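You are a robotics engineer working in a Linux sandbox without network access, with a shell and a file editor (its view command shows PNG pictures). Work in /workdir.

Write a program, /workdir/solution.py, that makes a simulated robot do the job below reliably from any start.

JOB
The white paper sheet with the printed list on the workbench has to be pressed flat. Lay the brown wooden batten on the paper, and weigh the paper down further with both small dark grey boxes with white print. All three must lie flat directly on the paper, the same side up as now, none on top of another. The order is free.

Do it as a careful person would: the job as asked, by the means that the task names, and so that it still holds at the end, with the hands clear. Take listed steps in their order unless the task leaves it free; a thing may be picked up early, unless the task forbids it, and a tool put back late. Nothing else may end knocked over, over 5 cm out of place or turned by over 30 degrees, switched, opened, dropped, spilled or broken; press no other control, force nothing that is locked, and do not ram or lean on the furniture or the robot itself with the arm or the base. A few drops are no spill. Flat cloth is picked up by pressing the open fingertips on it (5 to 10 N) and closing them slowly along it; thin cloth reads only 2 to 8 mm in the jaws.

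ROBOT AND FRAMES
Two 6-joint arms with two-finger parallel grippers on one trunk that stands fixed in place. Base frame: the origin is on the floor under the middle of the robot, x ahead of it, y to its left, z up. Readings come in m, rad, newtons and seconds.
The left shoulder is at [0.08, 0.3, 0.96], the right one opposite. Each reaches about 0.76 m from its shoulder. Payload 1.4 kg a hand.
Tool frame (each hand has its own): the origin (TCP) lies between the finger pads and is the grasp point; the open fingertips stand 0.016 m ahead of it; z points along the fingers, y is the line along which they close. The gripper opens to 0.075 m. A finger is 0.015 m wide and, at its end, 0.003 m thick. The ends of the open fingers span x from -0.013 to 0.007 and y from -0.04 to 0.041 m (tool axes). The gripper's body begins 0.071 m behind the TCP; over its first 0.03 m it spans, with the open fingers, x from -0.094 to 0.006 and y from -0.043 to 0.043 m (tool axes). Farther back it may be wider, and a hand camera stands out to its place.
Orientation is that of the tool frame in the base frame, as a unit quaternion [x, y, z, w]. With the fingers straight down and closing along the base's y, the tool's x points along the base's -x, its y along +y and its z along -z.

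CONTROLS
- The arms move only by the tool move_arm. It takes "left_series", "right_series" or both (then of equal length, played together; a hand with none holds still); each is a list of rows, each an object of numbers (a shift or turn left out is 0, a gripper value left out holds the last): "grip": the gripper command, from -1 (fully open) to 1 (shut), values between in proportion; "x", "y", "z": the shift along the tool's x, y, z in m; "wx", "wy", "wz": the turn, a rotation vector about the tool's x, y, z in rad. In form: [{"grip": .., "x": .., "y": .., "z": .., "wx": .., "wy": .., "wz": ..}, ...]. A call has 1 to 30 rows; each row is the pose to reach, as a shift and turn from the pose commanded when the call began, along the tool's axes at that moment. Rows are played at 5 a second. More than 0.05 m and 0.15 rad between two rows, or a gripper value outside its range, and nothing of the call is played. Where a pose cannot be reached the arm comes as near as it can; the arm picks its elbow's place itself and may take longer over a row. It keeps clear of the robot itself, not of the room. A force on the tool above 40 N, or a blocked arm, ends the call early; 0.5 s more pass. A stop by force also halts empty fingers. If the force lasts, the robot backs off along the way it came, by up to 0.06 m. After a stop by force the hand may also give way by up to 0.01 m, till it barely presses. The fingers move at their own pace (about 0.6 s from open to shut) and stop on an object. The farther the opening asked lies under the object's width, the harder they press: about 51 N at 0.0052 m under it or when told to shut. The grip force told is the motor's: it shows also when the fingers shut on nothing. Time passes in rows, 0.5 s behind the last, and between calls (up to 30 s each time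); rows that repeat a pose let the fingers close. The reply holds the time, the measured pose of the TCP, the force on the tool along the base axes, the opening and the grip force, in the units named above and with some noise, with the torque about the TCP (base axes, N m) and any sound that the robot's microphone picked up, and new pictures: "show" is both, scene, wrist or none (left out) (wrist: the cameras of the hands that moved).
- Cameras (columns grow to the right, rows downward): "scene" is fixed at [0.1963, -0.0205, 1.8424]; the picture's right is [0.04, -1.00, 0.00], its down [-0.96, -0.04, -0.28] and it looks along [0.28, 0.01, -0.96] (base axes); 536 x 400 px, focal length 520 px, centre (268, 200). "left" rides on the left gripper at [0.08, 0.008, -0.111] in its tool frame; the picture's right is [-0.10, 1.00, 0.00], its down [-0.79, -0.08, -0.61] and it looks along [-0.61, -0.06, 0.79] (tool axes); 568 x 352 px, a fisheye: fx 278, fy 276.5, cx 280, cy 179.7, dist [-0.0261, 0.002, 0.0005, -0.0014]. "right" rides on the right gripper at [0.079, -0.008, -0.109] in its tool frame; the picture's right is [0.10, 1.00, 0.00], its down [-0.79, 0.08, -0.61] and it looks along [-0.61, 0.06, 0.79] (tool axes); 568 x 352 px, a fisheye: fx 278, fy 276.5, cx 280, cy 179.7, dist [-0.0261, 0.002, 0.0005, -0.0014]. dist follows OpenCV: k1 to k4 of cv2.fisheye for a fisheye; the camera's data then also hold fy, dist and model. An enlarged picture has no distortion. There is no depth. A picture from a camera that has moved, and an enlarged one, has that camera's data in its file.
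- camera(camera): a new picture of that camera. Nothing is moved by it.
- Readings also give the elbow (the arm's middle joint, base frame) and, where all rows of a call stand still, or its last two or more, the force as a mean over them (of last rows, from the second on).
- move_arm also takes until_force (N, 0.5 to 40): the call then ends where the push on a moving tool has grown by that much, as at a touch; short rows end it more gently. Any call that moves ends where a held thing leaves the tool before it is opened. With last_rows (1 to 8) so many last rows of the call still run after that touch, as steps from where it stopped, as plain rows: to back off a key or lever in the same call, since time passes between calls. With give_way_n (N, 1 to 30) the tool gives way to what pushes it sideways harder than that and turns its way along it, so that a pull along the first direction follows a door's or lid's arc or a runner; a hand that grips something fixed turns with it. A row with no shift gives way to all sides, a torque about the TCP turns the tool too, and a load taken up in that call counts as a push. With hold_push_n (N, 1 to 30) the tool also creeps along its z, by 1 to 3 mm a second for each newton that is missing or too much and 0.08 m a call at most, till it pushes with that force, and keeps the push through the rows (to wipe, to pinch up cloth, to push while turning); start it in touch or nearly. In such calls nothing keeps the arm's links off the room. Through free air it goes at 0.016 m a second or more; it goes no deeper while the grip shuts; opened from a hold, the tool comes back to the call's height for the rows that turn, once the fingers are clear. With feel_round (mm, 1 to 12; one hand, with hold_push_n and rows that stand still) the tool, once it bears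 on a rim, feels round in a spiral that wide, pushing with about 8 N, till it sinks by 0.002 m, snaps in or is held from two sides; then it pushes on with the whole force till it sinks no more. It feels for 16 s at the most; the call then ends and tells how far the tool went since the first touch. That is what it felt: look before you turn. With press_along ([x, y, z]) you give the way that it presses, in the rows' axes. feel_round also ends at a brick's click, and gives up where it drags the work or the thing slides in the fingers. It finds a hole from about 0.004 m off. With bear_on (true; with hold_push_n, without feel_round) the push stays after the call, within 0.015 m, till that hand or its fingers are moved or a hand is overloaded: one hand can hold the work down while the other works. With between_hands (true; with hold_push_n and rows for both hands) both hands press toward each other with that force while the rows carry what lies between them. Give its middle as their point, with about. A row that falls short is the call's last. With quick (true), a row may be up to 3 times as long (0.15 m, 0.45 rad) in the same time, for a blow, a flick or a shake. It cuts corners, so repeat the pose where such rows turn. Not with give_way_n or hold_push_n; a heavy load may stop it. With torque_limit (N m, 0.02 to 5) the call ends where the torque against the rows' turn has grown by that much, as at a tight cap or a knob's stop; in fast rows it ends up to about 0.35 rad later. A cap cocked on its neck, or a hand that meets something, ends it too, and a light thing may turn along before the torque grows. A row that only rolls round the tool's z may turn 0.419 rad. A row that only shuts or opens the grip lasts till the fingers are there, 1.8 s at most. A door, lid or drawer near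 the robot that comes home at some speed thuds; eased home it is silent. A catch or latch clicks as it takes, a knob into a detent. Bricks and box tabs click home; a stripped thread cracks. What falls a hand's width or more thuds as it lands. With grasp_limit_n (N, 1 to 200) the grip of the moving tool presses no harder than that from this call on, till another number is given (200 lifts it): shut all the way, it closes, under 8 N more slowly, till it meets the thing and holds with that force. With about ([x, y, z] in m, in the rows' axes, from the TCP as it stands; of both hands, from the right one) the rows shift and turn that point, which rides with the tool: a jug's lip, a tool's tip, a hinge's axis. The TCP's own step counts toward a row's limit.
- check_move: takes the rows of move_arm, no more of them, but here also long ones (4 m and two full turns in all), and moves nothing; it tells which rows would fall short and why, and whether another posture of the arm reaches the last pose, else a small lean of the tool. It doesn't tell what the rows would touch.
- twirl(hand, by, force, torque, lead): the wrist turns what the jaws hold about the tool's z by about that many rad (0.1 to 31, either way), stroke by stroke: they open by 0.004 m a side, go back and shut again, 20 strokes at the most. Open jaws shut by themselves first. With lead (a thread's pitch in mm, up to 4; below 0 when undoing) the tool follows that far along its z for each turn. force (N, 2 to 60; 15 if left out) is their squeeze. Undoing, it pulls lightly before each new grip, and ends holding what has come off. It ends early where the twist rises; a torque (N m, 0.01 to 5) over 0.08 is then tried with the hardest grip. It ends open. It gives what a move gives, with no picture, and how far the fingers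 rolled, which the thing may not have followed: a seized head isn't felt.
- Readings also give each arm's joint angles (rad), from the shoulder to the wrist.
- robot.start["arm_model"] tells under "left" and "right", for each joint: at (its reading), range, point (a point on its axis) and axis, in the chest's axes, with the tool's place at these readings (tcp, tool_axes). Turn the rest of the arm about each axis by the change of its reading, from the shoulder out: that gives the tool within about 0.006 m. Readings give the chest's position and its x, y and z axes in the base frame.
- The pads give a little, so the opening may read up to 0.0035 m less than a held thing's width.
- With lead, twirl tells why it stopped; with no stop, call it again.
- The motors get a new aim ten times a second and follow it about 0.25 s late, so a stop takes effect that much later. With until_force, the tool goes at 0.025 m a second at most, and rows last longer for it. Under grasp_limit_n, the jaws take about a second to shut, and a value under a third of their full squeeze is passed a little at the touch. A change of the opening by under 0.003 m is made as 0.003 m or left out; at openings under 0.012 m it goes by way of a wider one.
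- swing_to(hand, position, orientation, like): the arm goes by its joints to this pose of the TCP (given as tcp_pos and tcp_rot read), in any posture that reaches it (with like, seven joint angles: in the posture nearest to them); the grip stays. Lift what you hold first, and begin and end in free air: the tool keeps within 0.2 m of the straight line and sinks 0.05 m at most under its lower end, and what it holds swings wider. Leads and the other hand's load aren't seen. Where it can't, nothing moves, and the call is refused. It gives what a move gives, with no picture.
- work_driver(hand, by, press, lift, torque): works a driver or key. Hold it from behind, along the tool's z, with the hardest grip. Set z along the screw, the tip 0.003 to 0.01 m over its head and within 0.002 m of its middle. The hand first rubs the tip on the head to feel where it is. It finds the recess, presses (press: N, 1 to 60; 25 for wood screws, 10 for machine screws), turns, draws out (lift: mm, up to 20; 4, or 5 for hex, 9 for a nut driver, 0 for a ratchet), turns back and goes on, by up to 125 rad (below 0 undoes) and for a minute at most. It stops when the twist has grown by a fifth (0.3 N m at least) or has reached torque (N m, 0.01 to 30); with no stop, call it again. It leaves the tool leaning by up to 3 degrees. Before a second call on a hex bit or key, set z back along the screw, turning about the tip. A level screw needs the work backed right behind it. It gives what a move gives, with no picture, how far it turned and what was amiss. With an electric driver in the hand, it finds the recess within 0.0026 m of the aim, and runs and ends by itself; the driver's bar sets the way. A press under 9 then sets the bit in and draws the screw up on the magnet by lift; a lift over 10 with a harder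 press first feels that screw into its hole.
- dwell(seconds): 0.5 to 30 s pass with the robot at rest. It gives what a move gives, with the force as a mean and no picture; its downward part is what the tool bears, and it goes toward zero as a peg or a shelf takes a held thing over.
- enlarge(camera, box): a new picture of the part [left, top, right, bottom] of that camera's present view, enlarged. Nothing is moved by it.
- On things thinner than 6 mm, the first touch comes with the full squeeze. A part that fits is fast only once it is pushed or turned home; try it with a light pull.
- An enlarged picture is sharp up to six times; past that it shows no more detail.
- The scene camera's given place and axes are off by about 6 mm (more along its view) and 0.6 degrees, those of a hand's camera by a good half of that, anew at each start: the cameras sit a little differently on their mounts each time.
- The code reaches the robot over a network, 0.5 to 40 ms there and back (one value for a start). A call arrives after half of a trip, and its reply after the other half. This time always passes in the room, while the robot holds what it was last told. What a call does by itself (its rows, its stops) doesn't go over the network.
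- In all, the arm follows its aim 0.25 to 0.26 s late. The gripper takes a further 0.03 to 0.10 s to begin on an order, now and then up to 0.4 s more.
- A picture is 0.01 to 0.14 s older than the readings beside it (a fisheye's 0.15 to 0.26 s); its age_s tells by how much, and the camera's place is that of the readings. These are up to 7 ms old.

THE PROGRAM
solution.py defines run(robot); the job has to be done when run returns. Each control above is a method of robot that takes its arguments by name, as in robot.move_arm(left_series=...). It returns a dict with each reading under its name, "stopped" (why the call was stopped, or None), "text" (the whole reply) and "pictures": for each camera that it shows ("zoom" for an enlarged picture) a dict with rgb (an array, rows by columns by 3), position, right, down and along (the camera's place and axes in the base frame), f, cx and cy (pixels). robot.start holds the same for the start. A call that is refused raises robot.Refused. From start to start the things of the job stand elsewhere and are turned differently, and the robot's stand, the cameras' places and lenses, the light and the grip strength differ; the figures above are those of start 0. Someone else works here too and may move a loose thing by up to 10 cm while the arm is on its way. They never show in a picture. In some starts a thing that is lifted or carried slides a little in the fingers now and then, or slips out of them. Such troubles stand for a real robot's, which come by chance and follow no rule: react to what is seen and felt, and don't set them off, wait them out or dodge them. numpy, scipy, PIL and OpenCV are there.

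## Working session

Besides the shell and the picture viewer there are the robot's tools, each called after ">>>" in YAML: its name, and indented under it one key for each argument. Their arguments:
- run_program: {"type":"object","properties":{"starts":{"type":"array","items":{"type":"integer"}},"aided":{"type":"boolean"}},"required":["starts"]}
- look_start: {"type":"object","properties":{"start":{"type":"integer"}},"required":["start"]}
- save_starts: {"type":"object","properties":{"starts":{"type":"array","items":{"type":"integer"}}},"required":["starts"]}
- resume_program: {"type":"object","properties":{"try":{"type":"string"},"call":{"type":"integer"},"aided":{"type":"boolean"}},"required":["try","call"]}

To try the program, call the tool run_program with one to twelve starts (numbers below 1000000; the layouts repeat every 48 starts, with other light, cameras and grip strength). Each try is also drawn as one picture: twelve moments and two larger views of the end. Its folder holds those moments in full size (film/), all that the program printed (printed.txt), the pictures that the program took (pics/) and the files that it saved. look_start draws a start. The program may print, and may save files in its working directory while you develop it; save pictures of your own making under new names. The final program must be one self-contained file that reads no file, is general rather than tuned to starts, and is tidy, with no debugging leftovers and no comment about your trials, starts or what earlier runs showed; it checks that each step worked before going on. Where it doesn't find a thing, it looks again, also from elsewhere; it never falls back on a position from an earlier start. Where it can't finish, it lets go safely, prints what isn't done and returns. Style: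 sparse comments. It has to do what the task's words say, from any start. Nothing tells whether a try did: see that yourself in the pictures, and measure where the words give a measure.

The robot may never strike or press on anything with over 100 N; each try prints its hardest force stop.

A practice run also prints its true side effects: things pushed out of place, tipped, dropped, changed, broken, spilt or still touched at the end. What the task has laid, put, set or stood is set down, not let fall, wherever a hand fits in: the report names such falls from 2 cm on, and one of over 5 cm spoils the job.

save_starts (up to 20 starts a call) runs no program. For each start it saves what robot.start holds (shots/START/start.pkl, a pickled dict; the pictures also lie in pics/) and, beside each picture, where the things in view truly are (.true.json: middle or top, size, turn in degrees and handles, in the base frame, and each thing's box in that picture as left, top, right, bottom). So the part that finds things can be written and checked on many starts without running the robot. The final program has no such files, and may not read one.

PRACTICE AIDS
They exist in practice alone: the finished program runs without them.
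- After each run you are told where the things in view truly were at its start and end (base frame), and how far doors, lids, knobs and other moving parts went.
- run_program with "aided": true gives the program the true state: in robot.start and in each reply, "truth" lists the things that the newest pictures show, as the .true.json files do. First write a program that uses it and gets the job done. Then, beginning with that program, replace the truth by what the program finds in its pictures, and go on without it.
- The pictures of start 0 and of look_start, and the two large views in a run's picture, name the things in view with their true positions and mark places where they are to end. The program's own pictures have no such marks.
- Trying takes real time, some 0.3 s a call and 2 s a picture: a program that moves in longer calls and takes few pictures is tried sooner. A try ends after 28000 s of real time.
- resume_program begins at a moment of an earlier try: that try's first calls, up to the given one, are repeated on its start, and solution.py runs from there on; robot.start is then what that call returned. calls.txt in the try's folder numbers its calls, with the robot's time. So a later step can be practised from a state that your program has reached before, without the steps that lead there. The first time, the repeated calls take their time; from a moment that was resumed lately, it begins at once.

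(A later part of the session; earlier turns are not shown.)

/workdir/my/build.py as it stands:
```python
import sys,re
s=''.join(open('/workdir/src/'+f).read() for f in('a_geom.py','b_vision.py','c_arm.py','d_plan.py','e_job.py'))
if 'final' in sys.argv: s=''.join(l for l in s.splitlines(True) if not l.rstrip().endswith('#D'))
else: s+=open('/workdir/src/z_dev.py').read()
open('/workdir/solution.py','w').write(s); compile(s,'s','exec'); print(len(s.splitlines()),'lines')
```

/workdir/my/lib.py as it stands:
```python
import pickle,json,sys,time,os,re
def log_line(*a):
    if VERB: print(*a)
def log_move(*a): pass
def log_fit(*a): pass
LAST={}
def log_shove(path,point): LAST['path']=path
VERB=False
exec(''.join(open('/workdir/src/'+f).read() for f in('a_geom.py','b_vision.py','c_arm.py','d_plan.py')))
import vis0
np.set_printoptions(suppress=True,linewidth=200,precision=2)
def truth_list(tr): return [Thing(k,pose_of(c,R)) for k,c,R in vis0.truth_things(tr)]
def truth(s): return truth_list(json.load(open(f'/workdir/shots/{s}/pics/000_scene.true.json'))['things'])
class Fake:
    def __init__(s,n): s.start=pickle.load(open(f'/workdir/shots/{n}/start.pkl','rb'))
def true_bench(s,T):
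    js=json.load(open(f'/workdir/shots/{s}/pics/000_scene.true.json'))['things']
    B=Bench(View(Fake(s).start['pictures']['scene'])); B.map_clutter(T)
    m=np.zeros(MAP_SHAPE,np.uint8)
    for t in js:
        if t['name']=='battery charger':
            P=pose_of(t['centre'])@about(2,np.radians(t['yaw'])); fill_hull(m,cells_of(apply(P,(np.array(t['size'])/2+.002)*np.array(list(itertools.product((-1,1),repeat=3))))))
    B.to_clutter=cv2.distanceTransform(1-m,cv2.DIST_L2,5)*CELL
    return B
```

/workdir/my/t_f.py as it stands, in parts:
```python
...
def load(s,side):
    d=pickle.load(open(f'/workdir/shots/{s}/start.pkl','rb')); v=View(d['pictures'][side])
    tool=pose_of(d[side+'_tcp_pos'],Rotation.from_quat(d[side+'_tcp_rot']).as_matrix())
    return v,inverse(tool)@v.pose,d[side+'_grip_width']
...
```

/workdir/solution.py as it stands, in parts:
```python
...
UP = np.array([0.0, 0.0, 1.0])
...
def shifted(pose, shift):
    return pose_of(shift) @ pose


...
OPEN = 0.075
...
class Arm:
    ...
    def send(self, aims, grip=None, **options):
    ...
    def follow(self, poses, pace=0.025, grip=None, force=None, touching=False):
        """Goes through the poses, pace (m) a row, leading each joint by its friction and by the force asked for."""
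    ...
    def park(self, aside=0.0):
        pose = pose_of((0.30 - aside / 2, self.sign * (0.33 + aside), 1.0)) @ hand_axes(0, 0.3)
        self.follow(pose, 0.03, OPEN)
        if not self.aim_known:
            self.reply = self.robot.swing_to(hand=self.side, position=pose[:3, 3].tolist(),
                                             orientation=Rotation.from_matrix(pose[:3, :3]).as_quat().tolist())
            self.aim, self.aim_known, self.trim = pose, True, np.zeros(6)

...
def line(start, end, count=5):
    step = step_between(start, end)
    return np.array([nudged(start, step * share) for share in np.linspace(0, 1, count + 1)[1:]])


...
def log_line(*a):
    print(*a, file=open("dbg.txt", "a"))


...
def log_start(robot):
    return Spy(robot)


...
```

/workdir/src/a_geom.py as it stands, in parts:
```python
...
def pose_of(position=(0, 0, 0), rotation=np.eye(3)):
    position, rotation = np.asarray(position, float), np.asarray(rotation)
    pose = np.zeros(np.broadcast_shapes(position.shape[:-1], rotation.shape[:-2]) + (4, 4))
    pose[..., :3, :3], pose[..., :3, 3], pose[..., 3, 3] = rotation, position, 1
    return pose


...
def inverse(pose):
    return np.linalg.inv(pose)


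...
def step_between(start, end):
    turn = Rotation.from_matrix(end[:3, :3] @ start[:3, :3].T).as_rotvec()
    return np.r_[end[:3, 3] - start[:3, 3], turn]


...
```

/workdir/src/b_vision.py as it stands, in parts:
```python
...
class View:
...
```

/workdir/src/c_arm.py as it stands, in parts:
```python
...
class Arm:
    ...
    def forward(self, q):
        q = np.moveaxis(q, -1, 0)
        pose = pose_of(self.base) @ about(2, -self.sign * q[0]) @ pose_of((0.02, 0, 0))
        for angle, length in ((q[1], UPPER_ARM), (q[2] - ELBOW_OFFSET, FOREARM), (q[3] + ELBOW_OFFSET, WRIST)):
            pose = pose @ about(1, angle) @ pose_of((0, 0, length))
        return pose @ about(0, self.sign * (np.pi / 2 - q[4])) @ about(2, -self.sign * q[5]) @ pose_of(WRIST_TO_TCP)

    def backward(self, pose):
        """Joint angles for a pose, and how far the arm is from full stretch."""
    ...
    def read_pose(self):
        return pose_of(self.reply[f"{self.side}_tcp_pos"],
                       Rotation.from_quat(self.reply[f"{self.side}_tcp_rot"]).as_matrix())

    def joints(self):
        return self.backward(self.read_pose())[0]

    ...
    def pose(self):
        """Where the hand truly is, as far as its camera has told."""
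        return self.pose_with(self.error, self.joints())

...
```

View /workdir/my/t.png

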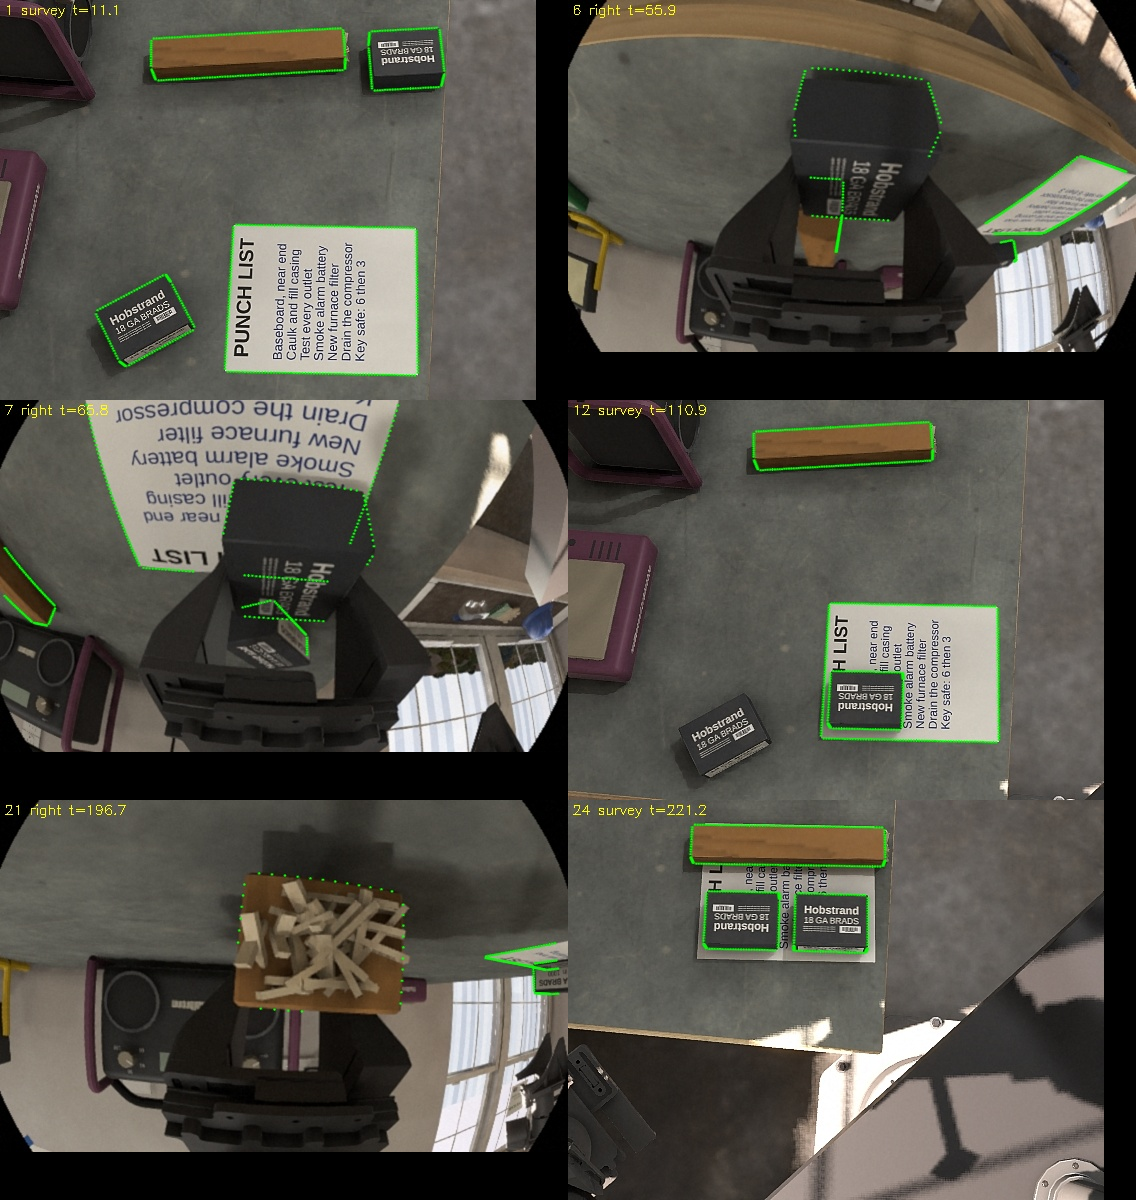

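```bash
cd /workdir/my; cat > t_j.py <<'E'
from lib import *
r=Fake(0); A={s:Arm(r,s) for s in('left','right')}
L=pickle.load(open('../runs/005_start0/log.pkl','rb'))
n=0;X=[]
for name,s,x in L:
    if s in A and s in x['pictures']:
            a=A[s]; a.reply=x; q=np.delete(x[s+'_joint angles'],2); n+=1
            cam=View(x['pictures'][s]).pose@inverse(a.given_mount)
            X.append(np.r_[step_between(a.read_pose(),a.forward(q))*1000,step_between(a.read_pose(),cam)*1000,np.degrees(a.joints()-q),np.degrees(a.backward(pose_of(a.read_pose()[:3,3],cam[:3,:3]))[0]-q),q[2]])
X=np.array(X); print(X[:24]); print(X.std(0))
E
python3 t_j.py; ls ../runs/009_start6/pics | head; tail -30 ../runs/009_start6/dbg.txt | cut -c1-220
```

```text
[[ 0.39  0.25  0.38 -0.12 -0.5   1.55 -0.31  0.35  0.04  0.38 -0.68  1.65 -0.   -0.22  0.48 -0.21  0.02  0.09 -0.01 -0.38  0.78 -0.43 -0.03 -0.01  0.63]
 [ 0.15  0.88 -0.62  0.07  1.74  2.98  0.06  0.1  -0.49  1.36  0.53  1.79 -0.09 -0.22  0.23 -0.11  0.05  0.07 -0.13 -0.19  0.18 -0.07 -0.07 -0.04  0.84]
 [ 1.03 -0.51  0.06  0.85 -0.45  0.42 -0.16 -0.02 -0.35  1.87 -0.45  0.86  0.13 -0.17  0.3  -0.04  0.09  0.14  0.1  -0.34  0.59 -0.26 -0.02  0.09  0.7 ]
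 [ 0.38  0.18 -0.23  0.06 -0.34  0.59 -0.17 -0.11 -0.04  1.66 -1.3   1.21 -0.01 -0.07  0.03  0.06  0.01  0.02 -0.06 -0.15  0.15 -0.06 -0.11 -0.05  1.51]
 [ 0.68 -0.18 -0.13 -0.05 -0.27  0.71  0.22 -0.22 -0.18  1.57  0.28  1.9   0.06 -0.13  0.13 -0.01  0.04  0.1   0.01 -0.12  0.12  0.   -0.12 -0.01  1.52]
 [ 0.34  0.37 -0.41 -1.09  0.01  1.53 -0.2  -0.09 -0.32  0.12 -0.31  0.59 -0.04 -0.13  0.09  0.01 -0.04  0.06 -0.04 -0.16  0.13 -0.02 -0.04  0.03  1.14]
 [ 0.2   0.33  0.41 -0.07  0.21  0.3   0.36 -0.2  -0.09  0.62  0.73  1.96 -0.02 -0.12  0.25 -0.14  0.   -0.   -0.06 -0.08  0.2  -0.08 -0.11 -0.12  1.36]
 [ 0.72  0.53  0.04 -0.76  0.69  1.69 -0.18  0.32  0.09 -0.03 -0.19  1.16 -0.03 -0.5   0.89 -0.43  0.    0.07 -0.04 -0.54  0.97 -0.49 -0.02  0.    0.66]
 [ 0.8  -0.2   0.27 -0.98 -0.75 -1.75 -0.42  0.13 -0.09  0.36 -0.25  0.53  0.03 -0.17  0.3  -0.11 -0.09 -0.04  0.02 -0.2   0.34 -0.14 -0.12 -0.07  1.21]
 [ 0.76  0.21  0.05  0.13 -1.55 -0.92  0.36 -0.29 -0.13  1.49 -0.43  0.45 -0.01 -0.09  0.11  0.08 -0.04 -0.06 -0.05 -0.13  0.17  0.02 -0.13 -0.09  1.5 ]
 [ 0.53  0.6   0.12  0.8  -1.04  1.2   0.25 -0.23  0.08  1.24  0.65  0.76 -0.04 -0.12  0.19  0.    0.02  0.03 -0.07 -0.12  0.19  0.   -0.08 -0.03  1.25]
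 [ 0.37  0.19 -0.76 -0.76  2.53  0.9  -0.36  0.27  0.07  0.95 -0.49  0.26 -0.01 -0.28  0.27 -0.14  0.    0.04 -0.03 -0.34  0.37 -0.22 -0.04  0.01  0.93]
 [ 0.42  0.43 -0.19  0.26  0.11 -1.39  0.14 -0.4  -0.05  0.02 -0.3  -0.17 -0.02 -0.14  0.16  0.   -0.02 -0.1  -0.02 -0.16  0.2  -0.03 -0.01 -0.09  0.97]
 [ 0.36 -0.28 -0.32 -2.09  1.17  0.61 -0.34  0.09  0.14  0.03 -0.11  1.42  0.04 -0.15  0.14 -0.1  -0.05  0.08  0.04 -0.16  0.16 -0.12 -0.06  0.    1.31]
 [ 0.47 -0.26  0.13 -0.7   0.48 -0.12 -0.48  0.21 -0.42  0.12 -0.15  0.7   0.04 -0.24  0.46 -0.25 -0.01  0.04  0.03 -0.27  0.51 -0.29 -0.04  0.    0.74]
 [ 0.75  0.3   0.15  1.46  0.05 -0.08 -0.44  0.14 -0.14  2.    0.61  0.18  0.05 -0.16  0.23 -0.03  0.09  0.01 -0.   -0.19  0.27 -0.07 -0.05  0.01  1.34]
 [ 0.22 -0.01 -0.02  0.83  0.91 -1.72 -0.13 -0.11  0.1  -0.16 -0.02 -1.43  0.02 -0.18  0.31 -0.18  0.02  0.11  0.01 -0.2   0.35 -0.22 -0.01  0.03  0.78]
 [ 0.12 -0.18 -0.49  0.66  1.35 -2.27 -0.32  0.12 -0.23 -0.56 -0.4  -1.51  0.   -0.12  0.08 -0.03  0.05  0.13 -0.   -0.18  0.18 -0.11  0.02  0.04  0.97]
 [ 0.54 -0.01 -0.58  0.96  0.24  1.59 -0.69  0.01 -0.03 -0.13 -1.44  0.    0.02 -0.16  0.14 -0.02 -0.06 -0.05  0.04 -0.26  0.31 -0.17 -0.01 -0.05  0.96]
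 [ 0.3  -0.63  0.6  -1.07  0.35 -0.66 -0.71  0.64 -0.1   0.39  0.    0.01 -0.01 -0.2   0.45 -0.23  0.06 -0.01 -0.01 -0.18  0.42 -0.2   0.08 -0.01  1.01]
 [ 0.86 -0.32 -0.13  0.87 -1.17  0.52 -0.08  0.02 -0.03  0.95 -2.18 -0.2   0.02 -0.22  0.3  -0.07 -0.08  0.01  0.07 -0.28  0.41 -0.16  0.05  0.01  1.08]
 [-0.04 -0.83 -0.2   1.01 -0.07 -1.1  -0.93  1.05 -0.31 -0.56 -0.25 -0.93 -0.12 -0.14  0.16 -0.04 -0.07 -0.03 -0.13 -0.16  0.19 -0.07 -0.11 -0.09  1.23]
 [ 0.14 -0.66  0.09 -0.71  0.75  0.35 -0.93  0.55 -0.18 -0.38 -0.29 -0.12 -0.04 -0.17  0.28 -0.12  0.02 -0.08 -0.04 -0.2   0.35 -0.17  0.01 -0.09  0.99]
 [-0.04 -0.87 -0.04 -0.39 -0.78  1.13 -0.72  1.16 -0.15 -0.37 -1.28  0.97 -0.1  -0.09  0.13  0.04 -0.07 -0.15 -0.08 -0.21  0.33 -0.13 -0.01 -0.09  0.87]]
[0.28 0.47 0.3  0.78 0.95 1.18 0.38 0.44 0.17 0.8  0.69 1.09 0.06 0.09 0.18 0.11 0.05 0.08 0.06 0.09 0.19 0.12 0.06 0.05 0.26]
000_left.json
000_left.png
000_right.json
000_right.png
000_scene.json
000_scene.png
008_scene.json
008_scene.png
009_zoom.json
009_zoom.png
     mv 181 450.0 [ 1.5  -2.1   3.97] dq [ 0.48  0.06 -0.91  0.51 -0.05  0.17] trim [-0.21  0.04  0.16 -0.1   0.08 -0.05] F [4.2, -1.5, 2.7] 0.075
   likely paper 0.33354655
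   fit paper 0.16296070373715385
 survey v45 [('box', [413.0, 102.0], 48.1), ('box', [335.0, 9.0], 48.5), ('batten', [443.0, -16.0], 61.6)]
       truth [('ten', [0.448, -0.016, 0.895], -118.0, 0), ('ist', [0.402, 0.02, 0.88], None, None), ('box', [0.418, 0.103, 0.897], 48.0, 0), ('box', [0.34, 0.009, 0.897], -131.0, 0)]
     mv 183 457.8 [-1.47 -2.65 -1.8 ] dq [-0.3  -0.43  1.09 -0.41 -0.03 -0.07] trim [-0.05  0.43 -0.62  0.03 -0.13 -0.15] F [-5.7, -1.3, -2.3] 0.075
     mv 185 463.3 [ 2.87 -0.37  1.44] dq [-0.12  0.49 -0.7   0.03 -0.25 -0.31] trim [ 0.01  0.19 -0.27  0.01 -0.01  0.  ] F [4.2, 0.3, 3.2] 0.075
   likely paper 0.2221452
   fit paper 0.1953414741117725
 survey v46 [('box', [413.0, 102.0], 48.1), ('box', [335.0, 9.0], 48.5), ('batten', [443.0, -16.0], 61.6)]
       truth [('ten', [0.448, -0.016, 0.895], -118.0, 0), ('ist', [0.402, 0.02, 0.88], None, None), ('box', [0.418, 0.103, 0.897], 48.0, 0), ('box', [0.34, 0.009, 0.897], -131.0, 0)]
     mv 186 469.3 [ 1.32 -1.87  1.41] dq [-0.19  0.11 -0.52  0.4   0.29  0.1 ] trim [ 0.11  0.13 -0.01 -0.19 -0.15 -0.05] F [-6.7, -5.9, -3.5] 0.075
     mv 188 475.6 [0.16 0.73 1.05] dq [ 0.14 -0.25 -0.01 -0.05 -0.06 -0.07] trim [ 0.04  0.26 -0.01 -0.16 -0.12 -0.01] F [2.7, 0.5, 1.9] 0.075
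   likely paper 0.36827803
   fit paper 0.6512376749782415
 survey v47 [('box', [413.0, 102.0], 48.1), ('box', [335.0, 9.0], 48.5), ('batten', [443.0, -16.0], 61.6), ('paper', [328.0, 308.0], 45.3)]
       truth [('ten', [0.448, -0.016, 0.895], -118.0, 0), ('ist', [0.402, 0.02, 0.88], None, None), ('box', [0.418, 0.103, 0.897], 48.0, 0), ('box', [0.34, 0.009, 0.897], -131.0, 0)]
  steps [(7.04, (0, -1, -1)), (7.04, (0, -1, 1)), (7.04, (0, 1, -1)), (7.04, (0, 1, 1)), (7.04, (1, -1, -1))]
  prep 0 -1 -1 [0.89] gain 1.8264508362976386
PLAN DRAG at [0. 0.] box 0 left tilt 25 from [412.64 102.15] 48 to [417.8  126.61] 48 call 188
     mv 189 483.8 [ 1.99  1.83 -3.49] dq [-0.34  0.51  0.12 -0.23  0.09 -0.14] trim [-0.03 -0.21  0.1   0.02  0.03  0.02] F [0.3, 0.4, 0.6] 0.075
   look v48 True err [-7.86  5.87 -2.87] [-0.19  3.19 -0.42] change [-3.32  2.3   1.08] [ 0.22 -0.52 -0.26] [ 73. 101.  69.  13.] [103. 102. 104.  16.]
       truth [('ten', [0.448, -0.016, 0.895], -118.0, 0), ('ist', [0.402, 0.02, 0.88], None, None), ('box', [0.418, 0.103, 0.897], 48.0, 0), ('box', [0.34, 0.009, 0.897], -131.0, 0)]
     mv 191 487.1 [-0.19  0.15  1.95] dq [ 0.08 -0.34  0.04  0.02  0.16 -0.15] trim [-0.07 -0.05  0.08  0.01 -0.04  0.1 ] F [0.3, -0.4, 1.8] 0.075
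   look v49 True err [-7.55  6.76 -3.31] [-0.07  3.12 -0.54] change [ 0.49  0.65 -0.49] [ 0.11 -0.07 -0.11] [ 80. 107.  79.   0.] [110. 110. 104.   0.]
       truth [('ten', [0.448, -0.016, 0.895], -118.0, 0), ('ist', [0.402, 0.02, 0.88], None, None), ('box', [0.418, 0.103, 0.897], 48.0, 0), ('box', [0.34, 0.009, 0.897], -131.0, 0)]
     mv 193 489.7 [-0.86 -1.02 -0.17] dq [ 0.02  0.19 -0.26  0.35 -0.38  0.11] trim [-0.08 -0.14  0.22 -0.17  0.15  0.04] F [0.8, -0.7, 2.6] 0.0452
     mv 195 492.6 [-0.21  1.89  2.14] dq [-0.2  -0.51  0.21  0.08  0.02 -0.13] trim [-0.08 -0.14  0.22 -0.17  0.15  0.04] F [-0.3, -0.1, 2.9] 0.0
     mv 196 494.5 [-1.11 -0.44  3.4 ] dq [ 0.12 -0.7   0.23 -0.01  0.01  0.18] trim [-0.08 -0.14  0.22 -0.17  0.15  0.04] F [-1.0, 2.4, 12.6] 0.0
     mv 197 496.9 [ 2.9  -4.03  3.55] dq [-0.04 -0.51  0.25 -1.31 -0.83  0.21] trim [-0.08 -0.14  0.22 -0.17  0.15  0.04] F [0.6, -5.3, 8.1] 0.0
```

```bash
cd /workdir; python3 my/build.py; cat >> solution.py <<'E'

def run(robot):
    robot = log_start(robot)
    a = Arm(robot, "right")
    a.send(line(a.aim, shifted(a.aim, 0.1 * UP)), OPEN); a.park()
    for q0 in (np.array([-.3, 1.0, .24+.38, .62, 1.3, 0.]), np.array([-.5, .5, 1.4, .8, 1.57, 0.])):
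        a.follow(a.forward(q0)); log_line("pose", a.forward(q0)[:3, 3])
        for j in (1, 2, 3):
            for d in (0, .5, 1, 1.5, 2, 1.5, 1, .5, 0, -.5, -1, -1.5, -1, -.5, 0):
                q = q0.copy(); q[j] += np.radians(d)
                a.send(a.forward(np.array([q] * 3)))
                log_line(j, d, np.degrees(np.delete(a.reply["right_joint angles"], 2) - q0)[1:4], np.degrees(a.joints() - q0)[1:4], a.reply["right_contact_force"])
    a.park()
E
```

```text
1235 lines
```

>>> run_program:
  starts: [6]
  aided: true

```text
start 6: the program ran to its end; ended at 125 s after 97 calls; force stops 0; side effects: none; picture: runs/010_start6/film.png
truly, at the start (base frame, m): rough batten middle [0.676, -0.096, 0.895], turned -126.0 degrees; punch list middle [0.402, 0.02, 0.881], its own corners [[0.276, -0.003, 0.88], [0.396, -0.108, 0.88], [0.528, 0.043, 0.88], [0.407, 0.148, 0.88]], 100% lying open; one-inch brad box middle [0.554, -0.231, 0.897], turned 54.0 degrees; one-inch brad box middle [0.499, 0.179, 0.897], turned -100.0 degrees; battery charger middle [0.7, 0.262, 0.904], turned -45.0 degrees
truly, at the end (base frame, m): rough batten middle [0.676, -0.096, 0.895], turned -126.0 degrees; punch list middle [0.402, 0.02, 0.881], its own corners [[0.276, -0.003, 0.88], [0.396, -0.108, 0.88], [0.528, 0.043, 0.88], [0.407, 0.148, 0.88]], 100% lying open; one-inch brad box middle [0.554, -0.231, 0.897], turned 54.0 degrees; one-inch brad box middle [0.499, 0.179, 0.897], turned -100.0 degrees; battery charger middle [0.7, 0.262, 0.904], turned -45.0 degrees
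truly, parts that move: laser measure button slides from 0 (shut) to 3 (open) mm: -0 at the start, -0 to -0 on the way, -0 at the end; line laser switch turns from 0 (shut) to 50 (open) degrees: -0 at the start, -0 to -0 on the way, -0 at the end; radio tuning knob turns from 0 (shut) to 240 (open) degrees: 60 at the start, 60 to 60 on the way, 60 at the end
```

```bash
cd /workdir/runs; cat 010*/dbg.txt
```

```text
     mv 2 5.5 [-0.1 -0.1  0.6] dq [-0.13 -0.05 -0.1   0.1  -0.12  0.12] trim [ 0.07  0.02  0.05 -0.05  0.06 -0.06] F [3.0, 0.4, 2.2] 0.075
     mv 5 13.5 [ 1.9  -0.13 -0.43] dq [ 0.1   0.38 -0.47 -0.2   0.32  0.24] trim [-0.05 -0.19  0.24  0.1  -0.16 -0.12] F [2.2, -0.1, 2.3] 0.075
pose [ 0.69 -0.45  0.97]
1 0 [ 0.63  0.   -0.11] [ 0.07  0.99 -0.7 ] [5.9, -1.4, 0.4]
1 0.5 [ 0.8  -1.15  0.86] [ 0.34 -0.15  0.34] [-3.6, 1.4, -0.5]
1 1 [ 1.2  -1.6   1.09] [ 0.93 -1.    0.71] [-6.0, 2.0, -2.7]
1 1.5 [ 1.6  -1.32  1.09] [ 1.16 -0.36  0.62] [-7.6, 2.1, -2.0]
1 2 [ 1.6  -0.74  0.46] [ 1.15  0.19 -0.07] [1.8, -1.3, 1.4]
1 1.5 [ 2.18 -1.15  0.57] [ 1.81 -0.36  0.19] [6.8, -2.5, 2.1]
1 1 [ 2.18 -1.6   0.86] [ 1.71 -0.55  0.28] [4.4, -1.6, 1.1]
1 0.5 [ 1.43 -0.63  0.29] [ 1.01  0.31 -0.3 ] [0.9, 0.0, -0.6]
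1 0 [ 1.2  -0.52  0.4 ] [ 0.76  0.34 -0.08] [-4.3, 2.0, -1.8]
1 -0.5 [ 0.4  -0.23  0.17] [ 0.15  0.38 -0.16] [7.4, -1.9, 1.2]
1 -1 [ 0.4  -2.01  1.2 ] [-0.09 -0.86  0.54] [8.9, -1.3, 1.7]
1 -1.5 [-0.11 -0.8   0.46] [-0.43 -0.12  0.14] [5.8, -0.9, -0.1]
1 -1 [-0.29 -0.23  0.17] [-0.81  0.84 -0.46] [0.6, 0.1, -1.5]
1 -0.5 [-0.29 -0.52  0.46] [-0.57  0.13  0.17] [-2.9, 1.0, -2.5]
1 0 [-0.17  0.17  0.17] [-0.56  0.87 -0.19] [2.6, -0.8, 0.5]
2 0 [-0.17  0.17  0.17] [-0.57  0.91 -0.22] [1.4, -0.4, 0.6]
2 0.5 [-0.17  0.86  0.  ] [-0.57  1.63 -0.43] [2.8, -1.6, 1.4]
2 1 [-0.17  1.66 -0.23] [-0.49  2.24 -0.47] [0.2, -0.6, 0.0]
2 1.5 [-0.29  2.58 -0.34] [-0.62  3.43 -0.84] [-5.0, 1.8, -1.7]
2 2 [-0.29  2.58 -0.11] [-0.56  3.15 -0.5 ] [5.0, -1.0, 1.2]
2 1.5 [-0.29  2.35  0.  ] [-0.4   2.65 -0.05] [-4.0, 1.1, -1.7]
2 1 [-0.17  1.09  0.17] [-0.61  1.99 -0.36] [-5.9, 2.1, -1.4]
2 0.5 [ 0.11 -0.11  0.69] [-0.41  0.82  0.13] [-0.6, 0.1, 0.5]
2 0 [ 0.11 -0.23  0.57] [-0.14  0.28  0.35] [-4.5, 1.1, -1.9]
2 -0.5 [ 0.11 -0.52  0.57] [-0.24  0.16  0.21] [-5.0, 1.6, -1.8]
2 -1 [ 0.11 -0.4   0.  ] [-0.08 -0.19 -0.03] [-3.6, 0.8, -1.7]
2 -1.5 [ 0.23 -1.95  0.29] [-0.24 -1.03 -0.21] [-2.9, 0.5, -1.7]
2 -1 [ 0.4  -2.52  0.97] [ 0.03 -1.76  0.58] [-0.3, 0.8, 0.8]
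2 -0.5 [ 0.29 -0.8   0.4 ] [-0.04 -0.08 -0.01] [-2.5, 0.8, -1.3]
2 0 [ 0.29 -0.11  0.  ] [-0.11  0.61 -0.48] [4.6, -0.8, 0.6]
3 0 [ 0.29 -0.11  0.  ] [-0.11  0.61 -0.48] [4.7, -0.5, 0.7]
3 0.5 [ 0.29 -1.15  1.38] [-0.04 -0.53  1.14] [0.0, -0.1, 0.0]
3 1 [ 0.29 -0.92  1.66] [-0.02 -0.17  1.37] [-1.6, -0.2, -1.2]
3 1.5 [ 0.4  -1.15  2.35] [ 0.27 -0.89  2.34] [-3.2, 1.7, -0.5]
3 2 [ 0.4  -0.8   2.58] [ 0.14 -0.32  2.39] [-4.3, 1.4, -1.6]
3 1.5 [ 0.4  -1.6   2.46] [ 0.13 -1.13  2.3 ] [8.1, -1.9, 3.1]
3 1 [ 0.63 -0.92  1.38] [0.12 0.07 0.83] [-8.3, 2.4, -2.8]
3 0.5 [ 0.8  -2.35  1.89] [ 0.41 -1.55  1.42] [10.2, -3.3, 2.8]
3 0 [ 0.8  -2.12  1.6 ] [ 0.47 -1.38  1.19] [-0.3, -0.3, 0.3]
3 -0.5 [ 0.8 -1.2  0.4] [ 0.43 -0.38 -0.02] [-4.2, 1.6, -2.4]
3 -1 [ 0.8  -0.92 -0.52] [ 0.46 -0.28 -0.85] [1.1, 0.0, 0.9]
3 -1.5 [ 0.8  -2.41  0.  ] [ 0.6  -2.03 -0.15] [3.1, -0.5, 1.7]
3 -1 [ 0.69  0.06 -0.8 ] [ 0.55  0.43 -0.94] [-10.0, 3.5, -4.8]
3 -0.5 [ 0.69 -0.52 -0.23] [ 0.58 -0.32 -0.24] [0.3, -0.4, -1.0]
3 0 [ 0.63 -0.8   0.46] [ 0.25  0.04 -0.  ] [4.7, -1.8, 1.5]
     mv 51 69.4 [-3.65  0.58 -1.15] dq [-0.3  -0.33  0.63  0.19 -0.39  0.07] trim [ 0.1  -0.03 -0.08  0.    0.03 -0.15] F [9.3, -4.7, 1.7] 0.075
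pose [ 0.46 -0.52  0.93]
1 0 [-0.17  0.46  0.29] [-0.28  0.67  0.16] [-1.9, -0.3, 0.0]
1 0.5 [-0.06  0.29  0.06] [-0.17  0.49  0.03] [-3.8, 3.4, -0.4]
1 1 [0.34 0.29 0.06] [ 0.21  0.45 -0.01] [-3.8, 2.4, -1.3]
1 1.5 [ 0.63  0.29 -0.23] [ 0.47  0.59 -0.41] [-1.6, 0.9, 1.4]
1 2 [ 1.26  0.29 -0.11] [ 1.21  0.32 -0.07] [-1.8, 0.4, 0.7]
1 1.5 [ 1.26  0.29 -0.11] [ 1.09  0.48 -0.23] [-1.2, -0.3, 0.7]
1 1 [1.15 0.06 0.06] [1.16 0.14 0.15] [1.9, -0.7, 0.3]
1 0.5 [ 1.15  0.06 -0.06] [ 1.03  0.25 -0.07] [1.5, -1.3, -0.9]
1 0 [ 1.15 -0.11  0.34] [0.94 0.2  0.23] [0.1, 0.0, -1.9]
1 -0.5 [ 0.46 -0.29  0.17] [ 0.39 -0.13  0.13] [3.1, -1.5, 0.2]
1 -1 [ 0.17 -0.29  0.34] [-0.06 -0.01  0.22] [2.8, -0.5, -0.2]
1 -1.5 [-0.86 -0.23  0.17] [-1.13  0.19  0.01] [3.4, -1.3, -0.7]
1 -1 [-0.86  0.17  0.17] [-1.04  0.43  0.02] [-0.6, -1.0, -1.4]
1 -0.5 [-0.86  0.17  0.17] [-0.92  0.27  0.17] [-2.2, 0.7, -1.0]
1 0 [-0.74  0.17  0.06] [-0.88  0.31  0.1 ] [-1.7, 1.4, 1.0]
2 0 [-0.74  0.17  0.06] [-0.88  0.33  0.08] [-2.6, 1.0, 0.6]
2 0.5 [-0.63  0.29  0.06] [-0.8   0.54 -0.07] [-0.6, 0.3, 0.5]
2 1 [-0.63  1.26 -0.11] [-0.85  1.52 -0.28] [0.0, 0.9, 0.9]
2 1.5 [-0.57  1.26  0.06] [-0.64  1.43 -0.04] [-1.3, 0.1, 0.2]
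2 2 [-0.57  1.78  0.29] [-0.74  2.11  0.11] [-1.9, 0.8, 0.6]
2 1.5 [-0.57  1.78  0.17] [-0.66  1.97  0.17] [-2.3, 0.5, 0.0]
2 1 [-0.34  1.26  0.29] [-0.56  1.52  0.14] [-3.4, 1.5, -1.2]
2 0.5 [-0.34  0.69  0.29] [-0.54  0.93  0.22] [-4.1, 2.1, -2.5]
2 0 [-0.34  0.29  0.06] [-0.51  0.48  0.05] [-6.3, 3.4, -1.8]
2 -0.5 [-0.23 -0.23  0.06] [-0.41 -0.06  0.02] [-3.9, 1.9, -0.6]
2 -1 [-0.23 -0.69  0.06] [-0.33 -0.6   0.11] [-2.7, 0.5, -0.8]
2 -1.5 [-0.23 -1.09  0.17] [-0.34 -0.96  0.1 ] [-2.5, 2.2, -1.8]
2 -1 [-0.23 -0.92 -0.11] [-0.36 -0.73 -0.11] [2.9, -1.4, 1.1]
2 -0.5 [-0.23 -0.29 -0.23] [-0.45  0.03 -0.4 ] [1.6, -1.1, 1.3]
2 0 [-0.23  0.17 -0.11] [-0.37  0.39 -0.25] [-0.6, -0.2, -1.3]
3 0 [-0.23  0.17 -0.11] [-0.37  0.37 -0.23] [-0.4, 0.8, 0.1]
3 0.5 [-0.23  0.17  0.06] [-0.31  0.32  0.14] [-1.1, 1.2, -0.9]
3 1 [-0.23  0.17  0.74] [-0.41  0.53  0.65] [-1.2, 0.5, 0.2]
3 1.5 [-0.23  0.29  0.86] [-0.39  0.46  0.81] [0.0, -0.3, 0.5]
3 2 [-0.23  0.29  1.55] [-0.39  0.5   1.47] [1.4, -1.0, 1.3]
3 1.5 [-0.23  0.29  1.55] [-0.37  0.51  1.46] [-1.5, 0.7, 0.2]
3 1 [-0.23  0.29  1.49] [-0.38  0.53  1.34] [-2.6, 0.9, -1.0]
3 0.5 [-0.23  0.06  0.74] [-0.26  0.19  0.81] [-0.3, 1.0, 0.8]
3 0 [-0.17  0.06  0.46] [-0.32  0.25  0.43] [-3.5, 1.8, -0.4]
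3 -0.5 [-0.17 -0.11  0.46] [-0.34  0.11  0.37] [-4.2, 1.9, -2.2]
3 -1 [-0.17 -0.11 -0.52] [-0.37  0.18 -0.6 ] [0.9, 1.0, 0.7]
3 -1.5 [-0.17 -0.11 -0.86] [-0.34  0.14 -0.87] [-2.8, 0.8, -0.2]
3 -1 [-0.23 -0.11 -0.86] [-0.32  0.06 -0.81] [1.1, -0.1, 1.5]
3 -0.5 [-0.17  0.   -0.74] [-0.39  0.21 -0.89] [1.2, 0.2, -0.2]
3 0 [-0.17  0.06 -0.11] [-0.35  0.25 -0.21] [-0.9, 0.1, 0.1]
     mv 97 125.2 [ 0.4  2.2 -0.2] dq [ 0.54 -0.37  0.38 -0.44  0.06  0.19] trim [-0.17  0.16 -0.27  0.22  0.   -0.25] F [2.8, -0.9, 1.5] 0.075
```

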